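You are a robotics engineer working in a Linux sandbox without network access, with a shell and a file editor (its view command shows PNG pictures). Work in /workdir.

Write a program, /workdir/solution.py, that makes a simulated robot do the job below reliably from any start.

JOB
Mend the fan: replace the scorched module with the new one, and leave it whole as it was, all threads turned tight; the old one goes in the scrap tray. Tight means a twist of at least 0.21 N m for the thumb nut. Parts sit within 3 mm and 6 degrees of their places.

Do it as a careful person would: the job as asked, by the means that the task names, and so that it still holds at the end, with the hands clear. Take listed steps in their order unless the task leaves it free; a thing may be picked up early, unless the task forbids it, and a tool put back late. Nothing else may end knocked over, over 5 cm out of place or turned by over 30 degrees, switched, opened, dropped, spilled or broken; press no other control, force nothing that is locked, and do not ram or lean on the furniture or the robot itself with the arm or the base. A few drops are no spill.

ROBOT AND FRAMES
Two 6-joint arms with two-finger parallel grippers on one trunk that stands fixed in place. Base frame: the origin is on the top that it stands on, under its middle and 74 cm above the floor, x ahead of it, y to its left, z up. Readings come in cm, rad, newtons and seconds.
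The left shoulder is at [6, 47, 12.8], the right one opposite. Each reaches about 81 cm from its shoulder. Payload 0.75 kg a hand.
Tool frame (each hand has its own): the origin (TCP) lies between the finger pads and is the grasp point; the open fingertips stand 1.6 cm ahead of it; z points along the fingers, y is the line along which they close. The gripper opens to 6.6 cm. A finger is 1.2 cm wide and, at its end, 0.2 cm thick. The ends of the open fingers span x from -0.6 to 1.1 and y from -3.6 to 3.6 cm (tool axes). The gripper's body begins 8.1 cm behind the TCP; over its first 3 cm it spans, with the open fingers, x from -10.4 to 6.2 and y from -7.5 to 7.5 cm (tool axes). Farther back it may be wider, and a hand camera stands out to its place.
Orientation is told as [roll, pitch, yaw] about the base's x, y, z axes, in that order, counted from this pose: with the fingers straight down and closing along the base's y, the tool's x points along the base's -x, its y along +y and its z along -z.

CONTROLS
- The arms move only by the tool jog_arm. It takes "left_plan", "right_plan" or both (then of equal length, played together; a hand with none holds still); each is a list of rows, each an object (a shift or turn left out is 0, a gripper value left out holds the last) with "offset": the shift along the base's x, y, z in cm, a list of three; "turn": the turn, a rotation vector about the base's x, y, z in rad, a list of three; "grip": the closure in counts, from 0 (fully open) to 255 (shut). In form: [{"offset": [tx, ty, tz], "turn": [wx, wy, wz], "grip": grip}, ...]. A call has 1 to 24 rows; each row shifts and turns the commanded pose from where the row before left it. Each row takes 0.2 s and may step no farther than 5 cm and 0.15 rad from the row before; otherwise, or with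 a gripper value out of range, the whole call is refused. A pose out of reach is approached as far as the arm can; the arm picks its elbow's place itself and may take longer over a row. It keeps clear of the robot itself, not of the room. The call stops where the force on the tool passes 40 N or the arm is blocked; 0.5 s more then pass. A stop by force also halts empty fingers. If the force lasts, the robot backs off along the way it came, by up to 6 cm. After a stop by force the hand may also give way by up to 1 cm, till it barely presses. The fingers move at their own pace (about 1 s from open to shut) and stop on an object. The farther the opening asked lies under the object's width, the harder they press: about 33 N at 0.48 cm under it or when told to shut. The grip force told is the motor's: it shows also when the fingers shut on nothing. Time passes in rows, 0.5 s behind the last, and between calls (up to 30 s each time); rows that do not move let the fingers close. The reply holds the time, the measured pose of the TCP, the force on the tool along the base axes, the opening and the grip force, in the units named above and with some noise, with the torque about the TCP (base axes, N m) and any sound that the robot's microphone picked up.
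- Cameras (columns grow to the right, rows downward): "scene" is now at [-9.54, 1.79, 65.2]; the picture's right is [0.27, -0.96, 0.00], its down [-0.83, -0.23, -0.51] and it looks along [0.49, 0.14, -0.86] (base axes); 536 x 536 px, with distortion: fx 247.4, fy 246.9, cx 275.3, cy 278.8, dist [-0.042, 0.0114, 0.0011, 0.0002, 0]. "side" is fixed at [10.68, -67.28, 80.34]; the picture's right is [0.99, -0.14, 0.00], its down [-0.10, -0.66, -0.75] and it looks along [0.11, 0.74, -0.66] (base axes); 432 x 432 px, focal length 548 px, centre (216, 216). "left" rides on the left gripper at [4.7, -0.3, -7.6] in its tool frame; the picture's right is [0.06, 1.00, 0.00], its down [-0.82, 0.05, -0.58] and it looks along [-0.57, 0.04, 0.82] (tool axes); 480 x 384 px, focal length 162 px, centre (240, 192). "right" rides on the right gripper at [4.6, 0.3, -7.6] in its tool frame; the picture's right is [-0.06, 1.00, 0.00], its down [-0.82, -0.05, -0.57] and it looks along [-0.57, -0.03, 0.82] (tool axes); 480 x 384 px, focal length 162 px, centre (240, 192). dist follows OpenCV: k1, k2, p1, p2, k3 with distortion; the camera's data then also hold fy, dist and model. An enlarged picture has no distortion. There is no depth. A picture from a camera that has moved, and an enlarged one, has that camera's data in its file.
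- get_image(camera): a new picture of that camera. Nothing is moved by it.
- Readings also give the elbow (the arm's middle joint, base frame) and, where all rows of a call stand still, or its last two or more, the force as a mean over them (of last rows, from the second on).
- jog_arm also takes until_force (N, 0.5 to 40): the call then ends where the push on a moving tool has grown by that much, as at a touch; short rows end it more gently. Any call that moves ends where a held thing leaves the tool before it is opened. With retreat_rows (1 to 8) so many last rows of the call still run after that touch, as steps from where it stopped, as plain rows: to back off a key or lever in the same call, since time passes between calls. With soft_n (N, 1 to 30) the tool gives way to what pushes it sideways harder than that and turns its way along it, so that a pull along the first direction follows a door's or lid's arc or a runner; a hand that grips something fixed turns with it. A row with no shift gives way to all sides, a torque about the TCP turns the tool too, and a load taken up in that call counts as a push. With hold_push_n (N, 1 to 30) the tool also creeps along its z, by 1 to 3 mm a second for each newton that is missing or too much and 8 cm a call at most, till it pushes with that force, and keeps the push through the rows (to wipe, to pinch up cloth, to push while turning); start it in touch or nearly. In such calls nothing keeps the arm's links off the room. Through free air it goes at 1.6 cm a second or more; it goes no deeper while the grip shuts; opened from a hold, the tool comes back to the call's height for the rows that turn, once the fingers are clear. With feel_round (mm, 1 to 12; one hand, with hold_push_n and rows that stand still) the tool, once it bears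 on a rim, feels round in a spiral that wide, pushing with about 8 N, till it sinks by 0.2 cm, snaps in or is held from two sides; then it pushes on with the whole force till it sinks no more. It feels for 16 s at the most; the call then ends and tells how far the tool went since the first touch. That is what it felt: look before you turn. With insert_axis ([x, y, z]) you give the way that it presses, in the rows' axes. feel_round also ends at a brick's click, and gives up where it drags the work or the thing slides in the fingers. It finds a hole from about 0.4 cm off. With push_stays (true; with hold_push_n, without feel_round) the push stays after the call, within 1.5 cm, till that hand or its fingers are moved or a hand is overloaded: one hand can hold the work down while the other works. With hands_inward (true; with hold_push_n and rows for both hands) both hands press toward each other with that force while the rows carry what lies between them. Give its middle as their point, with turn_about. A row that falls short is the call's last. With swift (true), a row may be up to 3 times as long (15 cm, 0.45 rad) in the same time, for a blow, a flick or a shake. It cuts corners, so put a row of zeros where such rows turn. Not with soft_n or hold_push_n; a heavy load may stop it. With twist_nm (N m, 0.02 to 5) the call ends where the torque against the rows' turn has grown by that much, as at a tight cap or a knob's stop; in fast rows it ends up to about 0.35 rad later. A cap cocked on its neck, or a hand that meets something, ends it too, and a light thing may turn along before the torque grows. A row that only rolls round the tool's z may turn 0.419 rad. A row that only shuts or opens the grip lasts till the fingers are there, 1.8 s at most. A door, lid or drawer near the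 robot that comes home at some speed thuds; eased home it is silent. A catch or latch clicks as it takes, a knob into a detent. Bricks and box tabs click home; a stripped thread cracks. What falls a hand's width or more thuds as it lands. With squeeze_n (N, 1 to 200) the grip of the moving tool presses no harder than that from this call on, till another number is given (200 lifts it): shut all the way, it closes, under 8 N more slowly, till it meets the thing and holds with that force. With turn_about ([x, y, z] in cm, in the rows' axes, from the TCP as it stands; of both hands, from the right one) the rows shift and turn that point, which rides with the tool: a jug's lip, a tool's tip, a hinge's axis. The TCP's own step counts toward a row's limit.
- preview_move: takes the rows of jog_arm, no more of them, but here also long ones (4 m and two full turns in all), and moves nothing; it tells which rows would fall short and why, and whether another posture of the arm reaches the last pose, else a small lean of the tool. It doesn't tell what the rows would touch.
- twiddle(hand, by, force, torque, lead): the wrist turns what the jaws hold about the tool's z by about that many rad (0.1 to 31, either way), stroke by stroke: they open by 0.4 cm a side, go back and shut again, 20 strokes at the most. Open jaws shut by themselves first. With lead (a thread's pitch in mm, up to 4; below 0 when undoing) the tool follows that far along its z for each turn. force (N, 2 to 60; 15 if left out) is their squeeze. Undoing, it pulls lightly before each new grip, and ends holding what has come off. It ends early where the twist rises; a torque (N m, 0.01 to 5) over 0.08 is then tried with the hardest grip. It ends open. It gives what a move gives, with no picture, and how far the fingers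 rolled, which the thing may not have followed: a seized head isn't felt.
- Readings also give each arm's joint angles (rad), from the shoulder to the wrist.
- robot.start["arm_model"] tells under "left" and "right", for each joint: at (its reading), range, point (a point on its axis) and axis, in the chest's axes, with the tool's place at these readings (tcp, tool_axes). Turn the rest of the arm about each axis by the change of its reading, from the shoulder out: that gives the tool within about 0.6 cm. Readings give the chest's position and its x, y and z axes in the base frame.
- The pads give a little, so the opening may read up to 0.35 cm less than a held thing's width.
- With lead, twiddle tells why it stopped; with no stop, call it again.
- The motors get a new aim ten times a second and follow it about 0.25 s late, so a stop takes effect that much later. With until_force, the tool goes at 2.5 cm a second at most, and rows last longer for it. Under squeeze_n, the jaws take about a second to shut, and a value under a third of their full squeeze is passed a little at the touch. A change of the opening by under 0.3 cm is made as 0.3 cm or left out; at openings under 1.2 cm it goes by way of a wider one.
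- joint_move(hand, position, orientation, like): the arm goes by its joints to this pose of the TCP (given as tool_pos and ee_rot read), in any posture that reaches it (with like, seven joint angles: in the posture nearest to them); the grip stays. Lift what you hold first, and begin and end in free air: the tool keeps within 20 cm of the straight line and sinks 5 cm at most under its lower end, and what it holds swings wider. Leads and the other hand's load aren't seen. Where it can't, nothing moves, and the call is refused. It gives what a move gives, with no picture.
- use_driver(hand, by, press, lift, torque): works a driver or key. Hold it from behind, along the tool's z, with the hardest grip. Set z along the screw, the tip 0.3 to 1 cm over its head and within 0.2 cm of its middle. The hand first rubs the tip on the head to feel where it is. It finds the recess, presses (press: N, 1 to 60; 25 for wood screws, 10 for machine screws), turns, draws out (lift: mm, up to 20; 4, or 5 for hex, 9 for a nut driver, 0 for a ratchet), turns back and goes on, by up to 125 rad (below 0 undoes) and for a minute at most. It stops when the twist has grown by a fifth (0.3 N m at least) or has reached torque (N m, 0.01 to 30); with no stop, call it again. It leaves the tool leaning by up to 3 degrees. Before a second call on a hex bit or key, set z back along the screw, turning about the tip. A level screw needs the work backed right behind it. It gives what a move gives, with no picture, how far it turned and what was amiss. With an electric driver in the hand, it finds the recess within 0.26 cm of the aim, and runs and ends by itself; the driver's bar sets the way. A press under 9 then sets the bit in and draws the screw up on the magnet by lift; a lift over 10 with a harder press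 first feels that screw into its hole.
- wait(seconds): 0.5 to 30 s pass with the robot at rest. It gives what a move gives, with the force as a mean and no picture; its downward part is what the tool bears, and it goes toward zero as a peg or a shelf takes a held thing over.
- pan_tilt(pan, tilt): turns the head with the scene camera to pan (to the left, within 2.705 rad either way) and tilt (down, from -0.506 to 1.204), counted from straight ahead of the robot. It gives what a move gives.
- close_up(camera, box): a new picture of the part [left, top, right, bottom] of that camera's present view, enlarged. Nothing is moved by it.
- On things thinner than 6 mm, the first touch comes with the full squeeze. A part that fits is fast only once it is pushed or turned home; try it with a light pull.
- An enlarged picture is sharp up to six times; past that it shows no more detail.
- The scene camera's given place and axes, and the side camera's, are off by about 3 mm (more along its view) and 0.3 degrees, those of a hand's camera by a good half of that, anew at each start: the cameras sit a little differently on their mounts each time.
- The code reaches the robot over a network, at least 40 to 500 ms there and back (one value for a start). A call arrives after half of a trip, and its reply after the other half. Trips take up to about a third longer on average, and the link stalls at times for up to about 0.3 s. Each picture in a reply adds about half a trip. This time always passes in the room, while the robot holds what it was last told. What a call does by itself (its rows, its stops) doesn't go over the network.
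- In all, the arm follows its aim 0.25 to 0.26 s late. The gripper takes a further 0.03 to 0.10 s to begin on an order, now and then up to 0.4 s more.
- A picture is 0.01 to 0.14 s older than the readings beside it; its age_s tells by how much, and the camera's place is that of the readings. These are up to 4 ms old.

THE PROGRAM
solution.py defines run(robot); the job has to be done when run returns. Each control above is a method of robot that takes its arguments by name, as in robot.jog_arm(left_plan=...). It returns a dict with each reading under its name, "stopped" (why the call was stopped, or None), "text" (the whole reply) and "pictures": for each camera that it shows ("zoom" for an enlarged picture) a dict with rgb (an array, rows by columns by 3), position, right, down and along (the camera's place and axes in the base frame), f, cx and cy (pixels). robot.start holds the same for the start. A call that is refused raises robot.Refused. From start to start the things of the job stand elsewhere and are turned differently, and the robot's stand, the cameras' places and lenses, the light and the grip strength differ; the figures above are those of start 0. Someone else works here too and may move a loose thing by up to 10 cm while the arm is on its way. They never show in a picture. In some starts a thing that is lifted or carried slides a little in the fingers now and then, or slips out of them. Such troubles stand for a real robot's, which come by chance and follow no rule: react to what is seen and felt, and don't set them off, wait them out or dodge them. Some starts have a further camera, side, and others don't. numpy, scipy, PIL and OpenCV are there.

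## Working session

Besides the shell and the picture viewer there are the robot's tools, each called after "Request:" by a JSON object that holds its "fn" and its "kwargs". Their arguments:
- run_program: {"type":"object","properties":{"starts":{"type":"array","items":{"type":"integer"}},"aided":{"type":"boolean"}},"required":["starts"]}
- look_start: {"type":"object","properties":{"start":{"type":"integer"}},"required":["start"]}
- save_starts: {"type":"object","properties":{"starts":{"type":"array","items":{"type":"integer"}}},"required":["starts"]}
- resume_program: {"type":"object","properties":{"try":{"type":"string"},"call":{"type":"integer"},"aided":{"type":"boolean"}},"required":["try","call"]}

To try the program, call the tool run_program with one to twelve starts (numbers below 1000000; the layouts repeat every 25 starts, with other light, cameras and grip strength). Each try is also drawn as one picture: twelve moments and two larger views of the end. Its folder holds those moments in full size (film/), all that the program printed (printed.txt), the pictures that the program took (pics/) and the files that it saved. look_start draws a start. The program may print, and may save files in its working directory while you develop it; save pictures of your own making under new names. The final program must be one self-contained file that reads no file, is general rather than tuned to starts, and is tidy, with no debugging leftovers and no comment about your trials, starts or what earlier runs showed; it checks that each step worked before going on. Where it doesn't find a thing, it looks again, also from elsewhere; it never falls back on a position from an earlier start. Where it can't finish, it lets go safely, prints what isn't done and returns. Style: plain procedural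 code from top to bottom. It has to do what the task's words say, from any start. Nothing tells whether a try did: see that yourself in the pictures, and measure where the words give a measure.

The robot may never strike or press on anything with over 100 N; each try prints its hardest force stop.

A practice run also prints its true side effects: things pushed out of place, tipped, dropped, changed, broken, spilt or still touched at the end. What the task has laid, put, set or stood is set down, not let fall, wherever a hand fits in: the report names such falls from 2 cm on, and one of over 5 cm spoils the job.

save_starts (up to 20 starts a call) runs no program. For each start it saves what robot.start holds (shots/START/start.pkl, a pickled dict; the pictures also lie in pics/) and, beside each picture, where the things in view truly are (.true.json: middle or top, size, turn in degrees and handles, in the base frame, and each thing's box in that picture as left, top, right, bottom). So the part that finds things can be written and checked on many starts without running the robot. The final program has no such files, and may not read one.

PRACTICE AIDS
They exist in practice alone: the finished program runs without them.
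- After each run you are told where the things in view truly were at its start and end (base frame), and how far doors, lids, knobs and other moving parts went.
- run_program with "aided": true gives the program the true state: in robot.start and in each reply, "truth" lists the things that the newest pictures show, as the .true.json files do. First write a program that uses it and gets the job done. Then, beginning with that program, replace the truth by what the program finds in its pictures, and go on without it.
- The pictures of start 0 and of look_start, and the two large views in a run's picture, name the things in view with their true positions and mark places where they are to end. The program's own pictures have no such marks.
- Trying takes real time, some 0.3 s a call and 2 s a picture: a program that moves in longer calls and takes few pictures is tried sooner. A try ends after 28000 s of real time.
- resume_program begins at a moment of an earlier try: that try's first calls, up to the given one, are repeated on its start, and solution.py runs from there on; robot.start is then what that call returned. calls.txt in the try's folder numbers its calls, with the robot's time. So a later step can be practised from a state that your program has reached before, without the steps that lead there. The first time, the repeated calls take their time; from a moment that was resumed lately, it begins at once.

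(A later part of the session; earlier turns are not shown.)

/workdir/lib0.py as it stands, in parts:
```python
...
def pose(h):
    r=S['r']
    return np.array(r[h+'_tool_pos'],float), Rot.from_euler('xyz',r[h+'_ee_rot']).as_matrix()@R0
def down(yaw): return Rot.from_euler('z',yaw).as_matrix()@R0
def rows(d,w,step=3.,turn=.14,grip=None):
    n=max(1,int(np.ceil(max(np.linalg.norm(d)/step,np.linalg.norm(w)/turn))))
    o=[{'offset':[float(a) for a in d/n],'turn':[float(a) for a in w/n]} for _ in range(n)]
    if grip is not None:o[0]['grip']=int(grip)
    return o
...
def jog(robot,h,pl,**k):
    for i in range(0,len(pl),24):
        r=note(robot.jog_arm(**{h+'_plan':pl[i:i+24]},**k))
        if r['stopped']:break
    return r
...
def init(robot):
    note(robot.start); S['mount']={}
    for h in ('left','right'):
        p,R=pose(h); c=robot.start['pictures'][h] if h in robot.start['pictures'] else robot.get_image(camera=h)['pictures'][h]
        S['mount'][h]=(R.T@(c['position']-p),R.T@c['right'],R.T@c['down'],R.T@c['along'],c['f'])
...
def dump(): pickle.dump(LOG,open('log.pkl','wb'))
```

View /workdir/v/m.png

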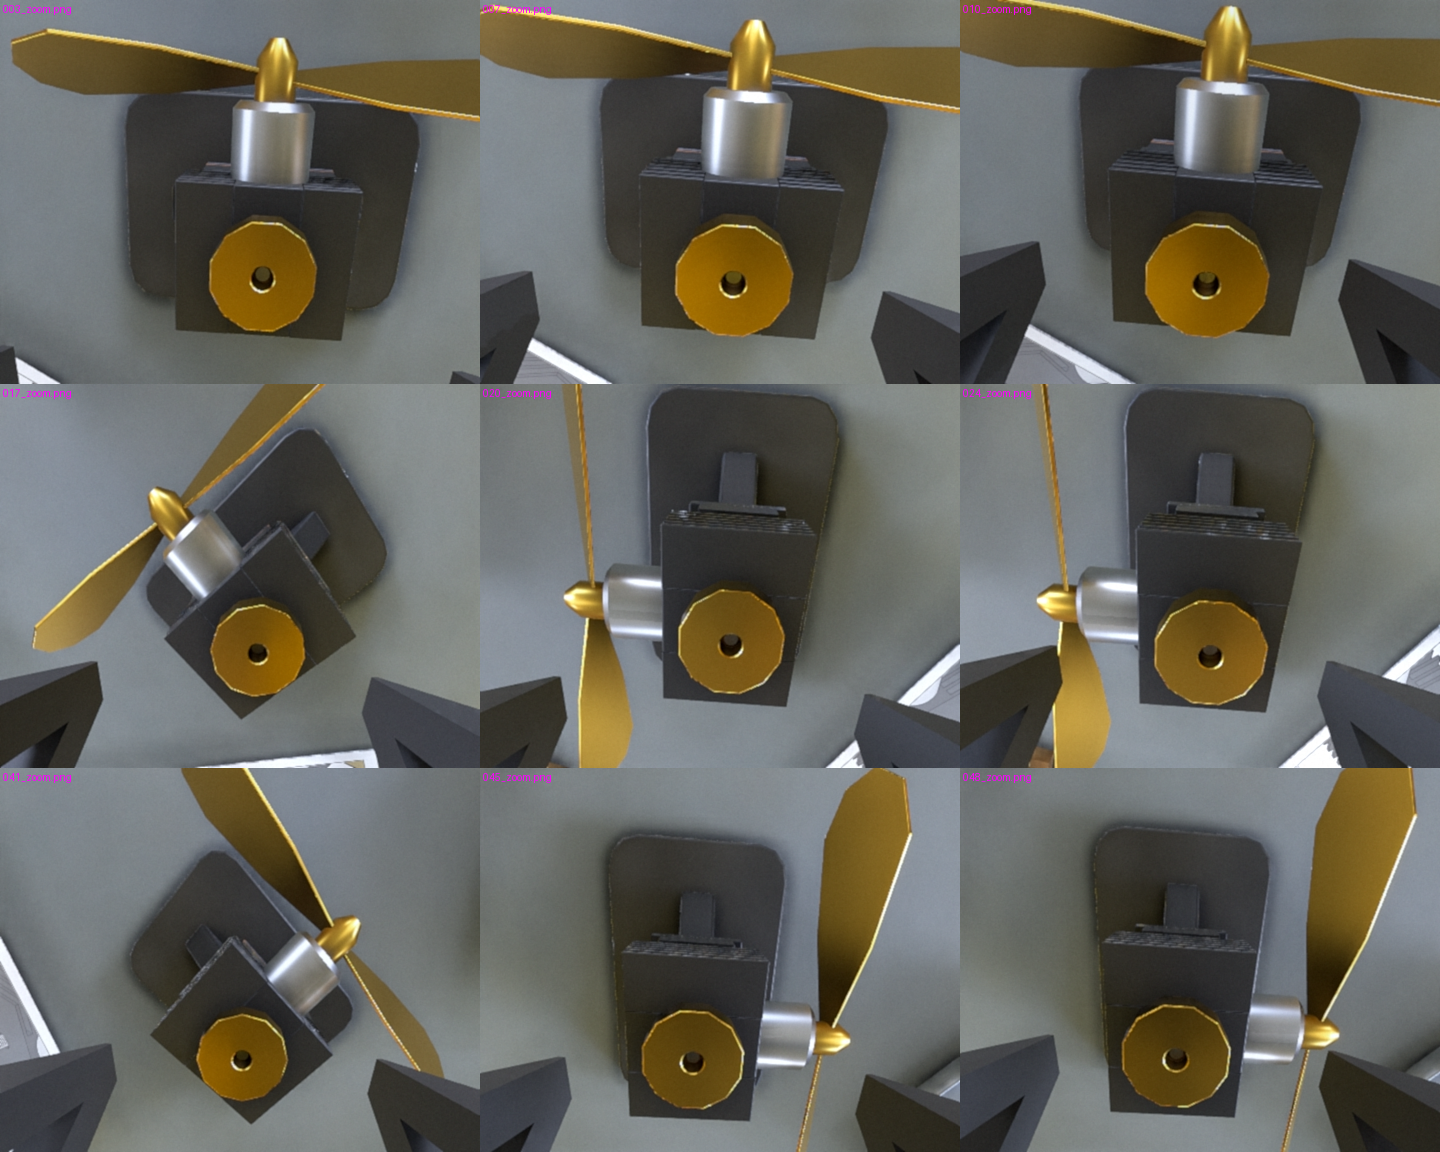

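```bash
cd /workdir; cat > vis0.py <<'E'
import numpy as np, cv2, pickle
from scipy.spatial.transform import Rotation as Rot
from scipy.ndimage import map_coordinates
from scipy.optimize import least_squares
def camR(c): 
    M=np.array([c['right'],c['down'],c['along']],float); u,_,v=np.linalg.svd(M); return u@v
def proj(c,P):
    d=(np.atleast_2d(P)-c['position'])@camR(c).T
    return np.c_[c['cx']+c['f']*d[:,0]/d[:,2],c['cy']+c['f']*d[:,1]/d[:,2]]
def ray(c,u):
    u=np.atleast_2d(u).astype(float)
    return np.c_[(u[:,0]-c['cx'])/c['f'],(u[:,1]-c['cy'])/c['f'],np.ones(len(u))]@camR(c)
def onplane(c,u,z):
    d=ray(c,u); return c['position']+d*((z-c['position'][2])/d[:,2])[:,None]
def Rz(a): return Rot.from_euler('z',a).as_matrix()
def topview(c,centre,yaw,z,half,s=50):
    g=(np.arange(int(2*half*s))+.5)/s-half
    X,Y=np.meshgrid(g,-g)
    P=np.c_[X.ravel(),Y.ravel(),np.full(X.size,z)]@Rz(yaw).T+[centre[0],centre[1],0]
    u=proj(c,P).astype(np.float32)-.5
    return cv2.remap(c['rgb'],u[:,0].reshape(X.shape),u[:,1].reshape(X.shape),cv2.INTER_CUBIC)
def load(f):
    import json
    from PIL import Image
    c=json.load(open(f[:-4]+'.json'))
    for k in('position','right','down','along'):c[k]=np.array(c[k])
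    c['rgb']=np.array(Image.open(f).convert('RGB')); return c
E
cat > t1.py <<'E'
from vis0 import *
from PIL import Image
out=[]
for f in ['006','008']:
    c=load(f'runs/003_start0/pics/{f}_zoom.png')
    row=[]
    for z in (0.7,11.25,12.8):
        im=topview(c,[30.6,17.6],np.radians(-104),z,8,33)
        im=(255*(im/255.)**.6).astype(np.uint8)
        for k in range(0,17):
            p=int(k*33); im[p:p+1,::4]=(255,0,255) if k!=8 else (0,255,0); im[::4,p:p+1]=(255,0,255) if k!=8 else (0,255,0)
        row.append(im)
    out.append(np.hstack(row))
Image.fromarray(np.vstack(out)).save('v/m.png')
E
python3 t1.py
```

```text
(no output)
```

View /workdir/v/m.png

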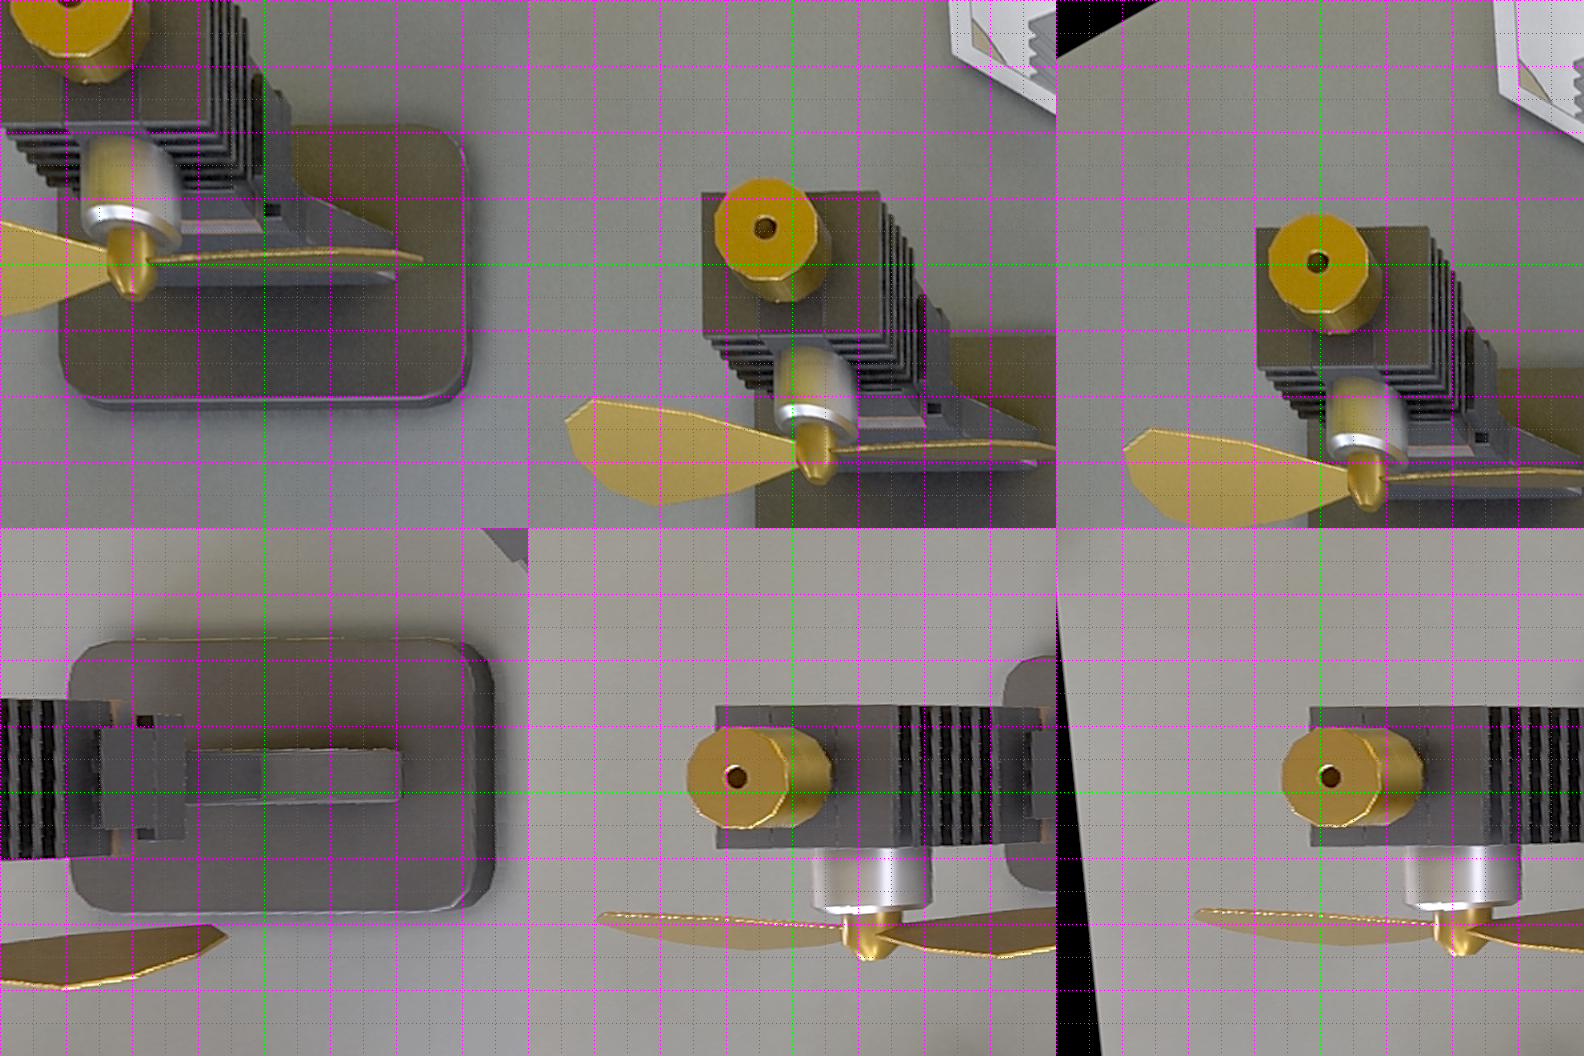

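```bash
cd /workdir; cat >> vis0.py <<'E'

def seg(a,b,step=.25,trim=.1):
    a,b=np.array(a,float),np.array(b,float); L=np.linalg.norm(b-a); t=(b-a)/L
    s=np.linspace(trim,L-trim,max(2,int((L-2*trim)/step)+1))
    return np.c_[a+s[:,None]*t,np.tile(t,(len(s),1))]
def rect(hx,hy,z,step=.25,trim=.1):
    c=[(hx,hy,z),(-hx,hy,z),(-hx,-hy,z),(hx,-hy,z)]
    return np.vstack([seg(c[i],c[(i+1)%4],step,trim) for i in range(4)])
def ngon(r,z,n=12,ph=0,step=.25):
    a=ph+np.arange(n+1)*2*np.pi/n; c=np.c_[r*np.cos(a),r*np.sin(a),np.full(n+1,z)]
    return np.vstack([seg(c[i],c[i+1],step,.12) for i in range(n)])
def ring(r,z,n=24):
    a=np.arange(n)*2*np.pi/n
    return np.c_[r*np.cos(a),r*np.sin(a),np.full(n,z),-np.sin(a),np.cos(a),np.zeros(n)]
def hidden(P,eye,boxes):
    h=np.zeros(len(P),bool); d=eye-P; d[np.abs(d)<1e-9]=1e-9
    for lo,hi in boxes:
        a=(np.array(lo)-P)/d; b=(np.array(hi)-P)/d
        t0=np.minimum(a,b).max(1); t1=np.maximum(a,b).min(1)
        h|=(t1>np.maximum(t0,0)+1e-3)&(t0<1)
    return h
def moved(c,x,pivot):
    Q=Rot.from_rotvec(x[3:6]).as_matrix(); o=dict(c)
    o['position']=Q@(c['position']-pivot)+pivot+x[:3]
    for k in('right','down','along'):o[k]=Q@c[k]
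    return o
def prep(c,s=1.):
    return cv2.GaussianBlur(np.sqrt(c['rgb'].astype(np.float32)+4),(0,0),s)
def search(c,img,E,rng):
    u=proj(c,E[:,:3]); t=proj(c,E[:,:3]+.01*E[:,3:6])-u; t/=np.linalg.norm(t,axis=1)[:,None]
    n=np.c_[-t[:,1],t[:,0]]; s=np.arange(-rng-1,rng+1.01,.5)
    prof=0
    for a in(-3,-1.5,0,1.5,3):
        q=(u[:,None]+a*t[:,None]+s[None,:,None]*n[:,None]-.5).astype(np.float32)
        prof=prof+cv2.remap(img,q[...,0],q[...,1],cv2.INTER_LINEAR,borderMode=cv2.BORDER_REPLICATE)/5
    g=np.linalg.norm(prof[:,2:]-prof[:,:-2],axis=2); s=s[1:-1]
    w=g*np.exp(-.5*(s/rng)**2)
    pk=(g[:,1:-1]>=g[:,:-2])&(g[:,1:-1]>g[:,2:]); k=np.argmax(w[:,1:-1]*pk,1)+1; i=np.arange(len(u))
    a,b,d=g[i,k-1],g[i,k],g[i,k+1]; off=s[k]+.25*(a-d)/np.minimum(a-2*b+d,-1e-6)
    H,W=img.shape[:2]
    ok=pk.any(1)&(b>.12)&(u[:,0]>4)&(u[:,0]<W-4)&(u[:,1]>4)&(u[:,1]<H-4)
    return u+np.clip(off,-rng,rng)[:,None]*n,n,ok,b
def draw(c,E,q=None,ok=None,k=2):
    im=cv2.resize((255*(c['rgb']/255.)**.7).astype(np.uint8),None,fx=k,fy=k,interpolation=cv2.INTER_CUBIC)
    for p in proj(c,E[:,:3]): cv2.circle(im,tuple(int(a) for a in np.round(p*k-.5)),1,(0,255,0),-1)
    if q is not None:
        for p in q[ok]: cv2.circle(im,tuple(int(a) for a in np.round(p*k-.5)),0,(255,0,0),-1)
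    return im
def nutblob(c):
    hsv=cv2.cvtColor(c['rgb'],cv2.COLOR_RGB2HSV)
    m=((hsv[...,0]>10)&(hsv[...,0]<30)&(hsv[...,1]>110)&(hsv[...,2]>50)).astype(np.uint8)
    cs,_=cv2.findContours(m,cv2.RETR_EXTERNAL,cv2.CHAIN_APPROX_NONE)
    best=max(cs,key=lambda k:cv2.contourArea(k)*(cv2.contourArea(k)/(1+np.pi*cv2.minEnclosingCircle(k)[1]**2))**3)
    M=cv2.moments(best); return np.array([M['m10']/M['m00'],M['m01']/M['m00']])+.5,np.sqrt(M['m00']/np.pi)
def inframe(c,xy,yaw):
    Q=Rz(-yaw); o=dict(c); o['position']=Q@(c['position']-[xy[0],xy[1],0])
    for k in('right','down','along'):o[k]=Q@c[k]
    return o
E
cat > t2.py <<'E'
from vis0 import *
from PIL import Image
L=pickle.load(open('runs/005_start0/log.pkl','rb'))
D=dict(px=6.2,py=4.2,pz=.65,hx=2.7,hy=2.2,hz=11.25,nr=1.5,nz=12.78,ph=0.,hr=.33)
def model(D):
    return np.vstack([rect(D['px'],D['py'],D['pz'],.3,1.5),rect(D['hx'],D['hy'],D['hz'],.15),ngon(D['nr'],D['nz'],12,D['ph'],.15)])
BOX=[((-2.68,-2.18,5.5),(2.68,2.18,11.2)),((-1.45,-1.45,11.25),(1.45,1.45,12.7)),((-1.2,-4.3,8),(1.2,-2,10.4)),((-7.6,-5.6,7.8),(7.6,-4.3,10.4))]
piv=np.array([0,0,12.8]); cams=[];ims=[];obs=[]
for l in L:
    c=inframe(l['pic'],[30.6,17.6],np.radians(-104)); c0=c
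    u,r=nutblob(c); p=onplane(c,u,12.6)[0]
    c=moved(c,np.r_[-p[0],-p[1],0,0,0,0],piv)
    img=prep(c); E=model(D); vis=~hidden(E[:,:3],c['position'],BOX); E=E[vis]
    for rng in(20,14,10,6,4,3,2):
        q,n,ok,b=search(c,img,E,rng)
        f=lambda x:(((proj(moved(c,x,piv),E[:,:3])-q)*n).sum(1))[ok]
        s=least_squares(f,np.zeros(6),loss='cauchy',f_scale=max(rng/5,.5)); c=moved(c,s.x,piv)
    Q=camR(c).T@camR(c0)
    tcp=inframe(dict(l['pic'],position=np.array(l['r']['left_tool_pos'])),[30.6,17.6],np.radians(-104))['position']
    tt=c['position']+Q@(tcp-c0['position']); W=Rz(np.radians(-104))
    print(np.round(l['r']['left_joint angles'],2),'rot',np.round(np.degrees(W@Rot.from_matrix(Q).as_rotvec()),2),'tcp',np.round(W@(tt-tcp),2),'res %.2f'%np.median(np.abs(s.fun)),ok.sum())
    cams.append(c); ims.append(draw(c,E,q,ok,1)); obs.append((vis,q,n,ok))
Image.fromarray(np.vstack([np.hstack([ims[i] for i in r]) for r in ((0,1,2),(4,5,6),(11,12,13))])).save('v/m.png')
keys=['pz','hx','hy','hz','nr','ph']
def f(x):
    d=dict(D,**dict(zip(keys,x[:len(keys)]))); 
    out=[]
    E=model2(d)
    for i,(c,(vis,q,n,ok)) in enumerate(zip(cams,obs)):
        out.append((((proj(moved(c,x[len(keys)+6*i:][:6],piv),E[vis,:3])-q)*n).sum(1))[ok])
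    return np.concatenate(out)
n1=len(rect(D['px'],D['py'],D['pz'],.3,1.5)); n2=n1+len(rect(D['hx'],D['hy'],D['hz'],.15)); E0=model(D)
def model2(d):
    E=E0.copy(); E[:n1,2]=d['pz']; E[n1:n2,0]*=d['hx']/D['hx']; E[n1:n2,1]*=d['hy']/D['hy']; E[n1:n2,2]=d['hz']
    E[n2:,:3]=E[n2:,:3]@Rz(d['ph']-D['ph']).T; E[n2:,:2]*=d['nr']/D['nr']; return E
s=least_squares(f,np.r_[[D[k] for k in keys],np.zeros(6*len(cams))],loss='cauchy',f_scale=.5,max_nfev=30)
print(dict(zip(keys,np.round(s.x,3))),np.median(np.abs(s.fun)))
E
time python3 t2.py
```

```text
[ 0.87  0.08  0.    1.43 -0.    1.63  0.63] rot [-2.72  1.87 -0.57] tcp [-0.71 -0.13  0.01] res 0.37 205
[0.88 0.09 0.   1.62 0.   1.43 0.63] rot [-2.61  2.04  0.26] tcp [-0.61 -0.05 -0.05] res 0.33 208
[0.87 0.11 0.   1.69 0.   1.35 0.63] rot [-2.56  2.12  0.6 ] tcp [-0.53 -0.05 -0.1 ] res 0.31 184
[ 0.87  0.1   0.    1.62 -0.    1.43  0.62] rot [-2.56  2.25  0.28] tcp [-0.6  -0.1  -0.06] res 0.36 212
[ 0.87  0.09  0.    1.61  0.    1.44 -0.15] rot [-2.44  2.87  0.22] tcp [-0.43 -0.1  -0.02] res 0.29 212
[ 0.87  0.09  0.    1.62  0.01  1.44 -0.95] rot [-2.44  2.8   0.35] tcp [-0.37 -0.11 -0.02] res 0.34 216
[ 0.88  0.1   0.    1.69 -0.    1.35 -0.94] rot [-2.32  2.84  0.6 ] tcp [-0.32 -0.05 -0.09] res 0.26 213
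[ 0.88  0.1   0.    1.62 -0.    1.44 -0.94] rot [-2.41  2.87  0.39] tcp [-0.36 -0.08 -0.06] res 0.28 215
[ 0.87  0.09  0.    1.61  0.    1.44 -1.75] rot [-2.02  3.8   0.15] tcp [-0.21 -0.19 -0.06] res 0.30 224
[ 0.88  0.09  0.    1.62 -0.    1.44 -0.93] rot [-2.35  2.91  0.23] tcp [-0.32 -0.07 -0.02] res 0.24 212
[ 0.88  0.09  0.    1.61 -0.01  1.44  0.64] rot [-2.54  2.29  0.21] tcp [-0.59 -0.07 -0.05] res 0.36 206
[ 0.88  0.09  0.    1.62 -0.    1.43  1.36] rot [-3.03  0.59  0.16] tcp [-0.73 -0.1  -0.08] res 0.33 209
[ 0.88  0.09  0.    1.62 -0.    1.44  2.21] rot [-2.38  2.54  0.07] tcp [-0.53 -0.24 -0.01] res 0.34 238
[0.87 0.09 0.   1.69 0.   1.35 2.2 ] rot [-2.41  2.63  0.59] tcp [-0.47 -0.21 -0.04] res 0.19 220
[0.87 0.09 0.   1.62 0.   1.43 2.2 ] rot [-1.01  2.23  0.11] tcp [-0.56 -0.41 -0.11] res 0.40 233
[0.87 0.1  0.   1.61 0.   1.43 0.62] rot [-2.58  2.16  0.27] tcp [-0.59 -0.07 -0.05] res 0.31 208
[ 0.89 -0.09  0.    1.84 -0.    1.4   0.65] rot [-2.11  3.48  0.38] tcp [-0.43 -0.15 -0.  ] res 0.16 191
[0.87 0.09 0.   1.61 0.   1.44 0.63] rot [-2.6   2.15  0.25] tcp [-0.57 -0.1  -0.04] res 0.36 207
[ 0.76  0.09  0.    1.61 -0.    1.44  0.52] rot [-2.78  2.49  0.25] tcp [-0.37 -0.12 -0.05] res 0.35 205
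[0.87 0.09 0.   1.63 0.   1.43 0.62] rot [-2.56  2.3   0.33] tcp [-0.58 -0.09 -0.05] res 0.35 192
[ 0.98  0.11  0.    1.59 -0.    1.44  0.74] rot [-1.83  4.37  0.31] tcp [-0.37 -0.11 -0.07] res 0.22 143
[0.87 0.09 0.   1.62 0.   1.43 0.63] rot [-2.63  1.99  0.25] tcp [-0.6  -0.1  -0.07] res 0.33 204
{'pz': np.float64(0.496), 'hx': np.float64(2.675), 'hy': np.float64(2.168), 'hz': np.float64(11.206), 'nr': np.float64(1.515), 'ph': np.float64(0.079)} 0.26919636378177597
real	0m7.994s
user	0m12.845s
sys	0m0.128s
```

View /workdir/v/m.png

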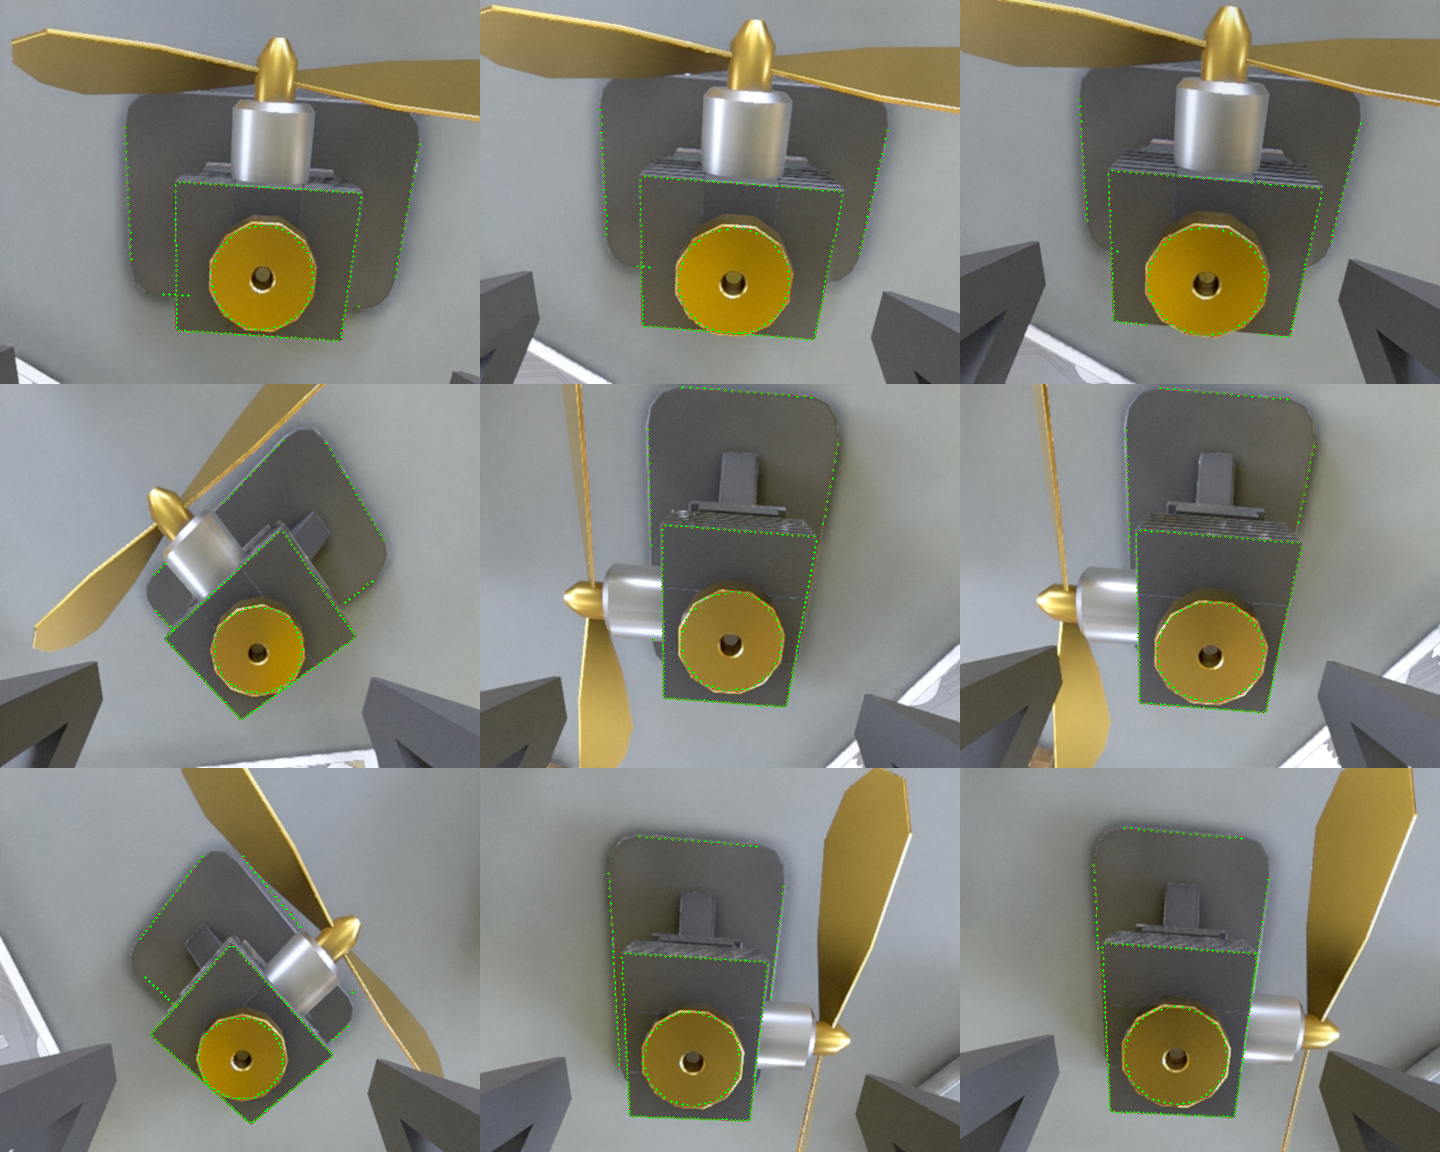

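```bash
cd /workdir; cat lib0.py > solution.py; cat >> solution.py <<'E'
def run(robot):
    init(robot)
    h='left'; out=[]
    rng=np.random.default_rng(0)
    def rec(pl,r): out.append((pl,{k:v for k,v in r.items() if k.startswith(h) or k in('t','stopped')}))
    rec([],robot.start)
    def go(pl):
        r=jog(robot,h,pl); rec(pl,r)
    for tgt,yaw in (([26,22,22],0.),([12,20,20],1.),([30,12,21],-.5)):
        p0,Rc=pose(h)
        go(rows(np.array(tgt)-p0,Rot.from_matrix(down(yaw)@Rc.T).as_rotvec()))
        for i in range(16):
            a=[1.,.3][i%2]
            d=rng.normal(size=3)*a; w=rng.normal(size=3)*.03*a
            n=[1,3][(i//2)%2]
            go([{'offset':list(d/n),'turn':list(w/n)}]*n)
            if i%4==3: go([{'offset':[0,0,0]}])
            go([{'offset':list(-d/n),'turn':list(-w/n)}]*n)
    pickle.dump((robot.start['arm_model'],out),open('mv.pkl','wb'))
E
```

```text
(no output)
```

Request:
{"fn": "run_program", "kwargs": {"starts": [0,9,13]}}

```text
start 0: the program ran to its end; ended at 116 s after 111 calls; force stops 0; side effects: none; picture: runs/006_start0/film.png
truly, at the start (base frame, cm): stove fan foot middle [30.6, 17.6, 6.1], turned -104.0 degrees; new module middle [13.4, 6.2, 1.7], turned -118.0 degrees; stove fan head middle [28.9, 18.0, 9.0], turned -104.0 degrees; thumb nut middle [30.6, 17.6, 12.0], turned -104.0 degrees; scrap top [13.3, 28.8, 0.4], turned -146.0 degrees; left curio cabinet left door middle [50.7, -62.7, 26.0], turned to 0.0 degrees (shut 0.0, open 100.0); green swivel arm middle [49.1, 42.1, 1.2], turned -45.0 degrees; scrap tray middle [13.3, 28.8, 1.1], turned -146.0 degrees; stove fan leaflet middle [36.7, -8.6, 13.3], turned -134.0 degrees; blue swivel arm middle [55.5, 48.4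, 1.2], turned -45.0 degrees; tower knob middle [48.7, 61.0, 1.2], turned -135.0 degrees
truly, at the end (base frame, cm): stove fan foot middle [30.6, 17.6, 6.1], turned -104.0 degrees; new module middle [13.4, 6.2, 1.7], turned -118.0 degrees; stove fan head middle [28.9, 18.0, 9.0], turned -104.0 degrees; thumb nut middle [30.6, 17.6, 12.0], turned -104.0 degrees; scrap top [13.3, 28.8, 0.4], turned -146.0 degrees; stove fan leaflet middle [36.7, -8.6, 13.3], turned -134.0 degrees; module rest middle [13.4, 6.2, 0.7], turned -118.0 degrees; scrap tray middle [13.3, 28.8, 1.1], turned -146.0 degrees; left curio cabinet left door middle [50.7, -62.7, 26.0], turned to 0.0 degrees (shut 0.0, open 100.0); green swivel arm middle [49.1, 42.1, 1.2], turned -45.0 degrees
truly, parts that move: left curio cabinet left door turns from 0 (shut) to 100 (open) degrees: 0 at the start, 0 to 0 on the way, 0 at the end

start 9: the program ran to its end; ended at 132 s after 111 calls; force stops 0; side effects: none; picture: runs/006_start9/film.png
truly, at the start (base frame, cm): stove fan foot middle [25.6, 9.6, 6.1], turned -148.0 degrees; new module middle [7.6, 11.1, 1.7], turned -158.0 degrees; stove fan head middle [24.7, 11.1, 9.0], turned -148.0 degrees; thumb nut middle [25.6, 9.6, 12.0], turned -148.0 degrees; scrap top [20.3, 28.9, 0.4], turned -118.0 degrees; green swivel arm middle [49.1, 42.1, 1.2], turned -45.0 degrees; left curio cabinet left door middle [50.7, -62.7, 26.0], turned to 0.0 degrees (shut 0.0, open 100.0); blue swivel arm middle [55.5, 48.4, 1.2], turned -45.0 degrees; tower knob middle [48.7, 61.0, 1.2], turned -135.0 degrees; scrap tray middle [20.3, 28.9, 1.1], turned -118.0 degrees; dog biscuit middle [53.7, 65.1, 0.8], turned -135.0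 degrees; stove fan leaflet middle [36.3, -7.8, 13.3], turned -133.0 degrees
truly, at the end (base frame, cm): stove fan foot middle [25.6, 9.6, 6.1], turned -148.0 degrees; new module middle [7.6, 11.1, 1.7], turned -158.0 degrees; stove fan head middle [24.7, 11.1, 9.0], turned -148.0 degrees; thumb nut middle [25.6, 9.6, 12.0], turned -148.0 degrees; scrap top [20.3, 28.9, 0.4], turned -118.0 degrees; stove fan leaflet middle [36.3, -7.8, 13.3], turned -133.0 degrees; scrap tray middle [20.3, 28.9, 1.1], turned -118.0 degrees; module rest middle [7.6, 11.1, 0.7], turned -158.0 degrees; left curio cabinet left door middle [50.7, -62.7, 26.0], turned to 0.0 degrees (shut 0.0, open 100.0); green swivel arm middle [49.1, 42.1, 1.2], turned -45.0 degrees
truly, parts that move: left curio cabinet left door turns from 0 (shut) to 100 (open) degrees: 0 at the start, 0 to 0 on the way, 0 at the end

start 13: the program ran to its end; ended at 129 s after 111 calls; force stops 0; side effects: none; picture: runs/006_start13/film.png
truly, at the start (base frame, cm): stove fan foot middle [28.3, 15.4, 6.1], turned -117.0 degrees; new module middle [11.2, 7.4, 1.7], turned -117.0 degrees; stove fan head middle [26.7, 16.2, 9.0], turned -117.0 degrees; thumb nut middle [28.3, 15.4, 12.0], turned -117.0 degrees; scorched module middle [28.3, 15.4, 6.5], turned -117.0 degrees; scrap top [15.4, 27.3, 0.4], turned 92.0 degrees; green swivel arm middle [49.1, 42.1, 1.2], turned -45.0 degrees; left curio cabinet left door middle [50.7, -62.7, 26.0], turned to 0.0 degrees (shut 0.0, open 100.0); tower knob middle [48.7, 61.0, 1.2], turned -135.0 degrees; blue swivel arm middle [55.5, 48.4, 1.2], turned -45.0 degrees; dog biscuit middle [53.7, 65.1, 0.8], turned -135.0 degrees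; model car middle [55.5, -52.7, 9.0], turned 120.0 degrees; stove fan leaflet middle [33.3, -10.0, 13.3], turned -134.0 degrees; scrap tray middle [15.4, 27.3, 1.1], turned 92.0 degrees
truly, at the end (base frame, cm): stove fan foot middle [28.3, 15.4, 6.1], turned -117.0 degrees; new module middle [11.2, 7.4, 1.7], turned -117.0 degrees; stove fan head middle [26.7, 16.2, 9.0], turned -117.0 degrees; thumb nut middle [28.3, 15.4, 12.0], turned -117.0 degrees; scorched module middle [28.3, 15.4, 6.5], turned -117.0 degrees; scrap top [15.4, 27.3, 0.4], turned 92.0 degrees; stove fan leaflet middle [33.3, -10.0, 13.3], turned -134.0 degrees; module rest middle [11.2, 7.4, 0.7], turned -117.0 degrees; scrap tray middle [15.4, 27.3, 1.1], turned 92.0 degrees; left curio cabinet left door middle [50.7, -62.7, 26.0], turned to 0.0 degrees (shut 0.0, open 100.0); model car middle [55.5, -52.7, 9.0], turned 120.0 degrees; green swivel arm middle [49.1, 42.1, 1.2], turned -45.0 degrees
truly, parts that move: left curio cabinet left door turns from 0 (shut) to 100 (open) degrees: 0 at the start, 0 to 0 on the way, 0 at the end
```

```bash
cd /workdir; cat > kin0.py <<'E'
import numpy as np
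from scipy.spatial.transform import Rotation as Rot
R0=np.diag([-1.,1,-1])
def arm(m,chest):
    k=[0,1,3,4,5,6]; ax=np.array(m['axis'],float)[k]; ax/=np.linalg.norm(ax,axis=1)[:,None]
    u,_,v=np.linalg.svd(np.array(m['tool_axes']).T)
    return dict(at=np.array(m['at'])[k],pt=np.array(m['point'])[k]+chest,ax=ax,tcp=np.array(m['tcp'])+chest,R=u@v,rng=np.array(m['range'])[k])
def fk(a,q):
    Q=np.eye(3);t=np.zeros(3);P=[];A=[]
    for p,x,d in zip(a['pt'],a['ax'],q-a['at']):
        P.append(Q@p+t);A.append(Q@x)
        M=Rot.from_rotvec(x*d).as_matrix(); t=t+Q@(p-M@p); Q=Q@M
    p=Q@a['tcp']+t; P=np.array(P);A=np.array(A)
    return p,Q@a['R'],np.vstack([np.cross(A,p-P).T,A.T])
def ik(a,p,R,q):
    q=np.array(q,float)
    for i in range(30):
        p0,Rc,J=fk(a,q); e=np.r_[p-p0,Rot.from_matrix(R@Rc.T).as_rotvec()]
        d=np.linalg.solve(J,e); q+=d*min(1,.4/max(np.abs(d).max(),1e-9))
        if np.abs(d).max()<1e-6:break
    return q
E
cat > t3.py <<'E'
from kin0 import *
import pickle
from PIL import Image,ImageDraw
np.set_printoptions(precision=2,suppress=True,linewidth=170)
im=Image.new('RGB',(6*260,6*200),'white');D=ImageDraw.Draw(im)
for si,s in enumerate((0,9,13)):
    m,out=pickle.load(open(f'runs/006_start{s}/mv.pkl','rb')); a=arm(m['left'],np.array([0.01,0,12.8]))
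    def pose(r): return np.array(r['left_tool_pos']),Rot.from_euler('xyz',r['left_ee_rot']).as_matrix()@R0
    pc,Rc=pose(out[0][1]); lag=[];dq=[];tau=[];ql=a['at'];err=[]
    for pl,r in out[1:]:
        for w in pl: pc=pc+w.get('offset',[0,0,0]); Rc=Rot.from_rotvec(w.get('turn',[0,0,0])).as_matrix()@Rc
        qr=np.array(r['left_joint angles'])[[0,1,3,4,5,6]]
        q=ik(a,*pose(r),qr); qc=ik(a,pc,Rc,q); err.append(q-qr)
        lag.append(qc-q);dq.append(q-ql);ql=q
        J=fk(a,q)[2].copy();J[:3]/=100
        tau.append(J.T@np.r_[r['left_contact_force'],r['left_wrist_torque']])
    lag,dq,tau=np.array(lag)*1000,np.array(dq)*1000,np.array(tau)
    print('ikerr',np.std(err,0)*1000,np.mean(err,0)*1000)
    for j in range(6):
        up=lag[dq[:,j]>2,j];dn=lag[dq[:,j]<-2,j]; k=np.polyfit(tau[:,j],lag[:,j],1)
        print(s,j,'up %.1f+-%.1f dn %.1f+-%.1f'%(up.mean(),up.std(),dn.mean(),dn.std()),'lag/tau',k,'res %.1f'%np.std(lag[:,j]-np.polyval(k,tau[:,j])),'tau up %.2f dn %.2f'%(tau[dq[:,j]>2,j].mean(),tau[dq[:,j]<-2,j].mean()))
        for i in range(len(lag)):
            col=['red','green','blue'][i*3//len(lag)]
            x=j*260+130+np.clip(dq[i,j],-40,40)*3;y=si*400+100-lag[i,j]*6; D.ellipse([x-1.5,y-1.5,x+1.5,y+1.5],fill=col)
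            x=j*260+130+tau[i,j]/np.abs(tau[:,j]).max()*120;y=si*400+300-lag[i,j]*6; D.ellipse([x-1.5,y-1.5,x+1.5,y+1.5],fill=col)
for k in range(6): D.line([0,k*200+100,1560,k*200+100],fill='grey');D.line([k*260+130,0,k*260+130,1200],fill='grey')
im.save('v/m.png')
E
python3 t3.py
```

```text
ikerr [0.76 0.86 1.07 0.86 1.1  0.97] [ 0.24 -0.32  0.35  0.04 -0.01  0.24]
0 0 up -3.2+-3.1 dn -8.9+-4.5 lag/tau [-6.31 -5.7 ] res 4.6 tau up -0.06 dn 0.04
0 1 up 3.0+-6.1 dn -17.1+-4.0 lag/tau [ 2.38 -6.59] res 10.4 tau up 0.37 dn 0.06
0 2 up 2.6+-7.7 dn -11.6+-7.9 lag/tau [-2.51 -3.95] res 8.2 tau up -2.37 dn 2.24
0 3 up 10.5+-5.5 dn 3.7+-5.5 lag/tau [-8.03  7.17] res 5.9 tau up -0.08 dn 0.05
0 4 up 0.8+-9.9 dn -6.9+-9.9 lag/tau [ 1.14 -3.61] res 10.6 tau up 0.59 dn -1.13
0 5 up -1.9+-4.6 dn -9.8+-5.5 lag/tau [-70.62  -5.7 ] res 5.7 tau up -0.02 dn 0.01
ikerr [0.78 0.78 0.94 0.87 0.89 0.97] [ 0.24 -0.36  0.29 -0.08 -0.03  0.05]
9 0 up -4.3+-3.6 dn -10.5+-3.7 lag/tau [-8.27 -7.18] res 4.3 tau up -0.12 dn 0.09
9 1 up 1.3+-8.0 dn -18.5+-5.4 lag/tau [ 3.93 -8.64] res 10.5 tau up 0.40 dn -0.05
9 2 up 6.4+-8.7 dn -10.0+-10.0 lag/tau [-2.79 -1.23] res 9.0 tau up -2.69 dn 2.35
9 3 up 13.3+-3.6 dn 7.0+-4.0 lag/tau [-11.11   9.85] res 4.8 tau up -0.05 dn 0.02
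9 4 up -0.2+-11.8 dn -10.6+-11.5 lag/tau [ 1.65 -6.19] res 12.0 tau up 0.87 dn -1.14
9 5 up -3.6+-4.9 dn -9.4+-4.4 lag/tau [-53.24  -6.48] res 5.0 tau up -0.01 dn 0.01
ikerr [0.79 0.79 0.96 0.79 1.01 0.99] [ 0.25 -0.39  0.28  0.04 -0.05  0.42]
13 0 up -5.0+-3.2 dn -11.1+-3.4 lag/tau [-3.78 -7.76] res 4.2 tau up -0.08 dn 0.06
13 1 up -2.1+-7.0 dn -23.8+-5.1 lag/tau [  2.55 -12.83] res 11.3 tau up 0.38 dn 0.14
13 2 up 10.3+-8.6 dn -2.8+-7.8 lag/tau [-2.8   4.59] res 8.0 tau up -2.20 dn 2.06
13 3 up 14.0+-2.8 dn 7.4+-4.0 lag/tau [-13.37  10.52] res 4.1 tau up -0.04 dn 0.05
13 4 up -4.9+-12.2 dn -12.8+-11.0 lag/tau [ 1.18 -9.31] res 12.0 tau up 0.53 dn -1.04
13 5 up -5.1+-3.4 dn -12.9+-5.0 lag/tau [-86.7   -9.28] res 5.3 tau up -0.01 dn 0.01
```

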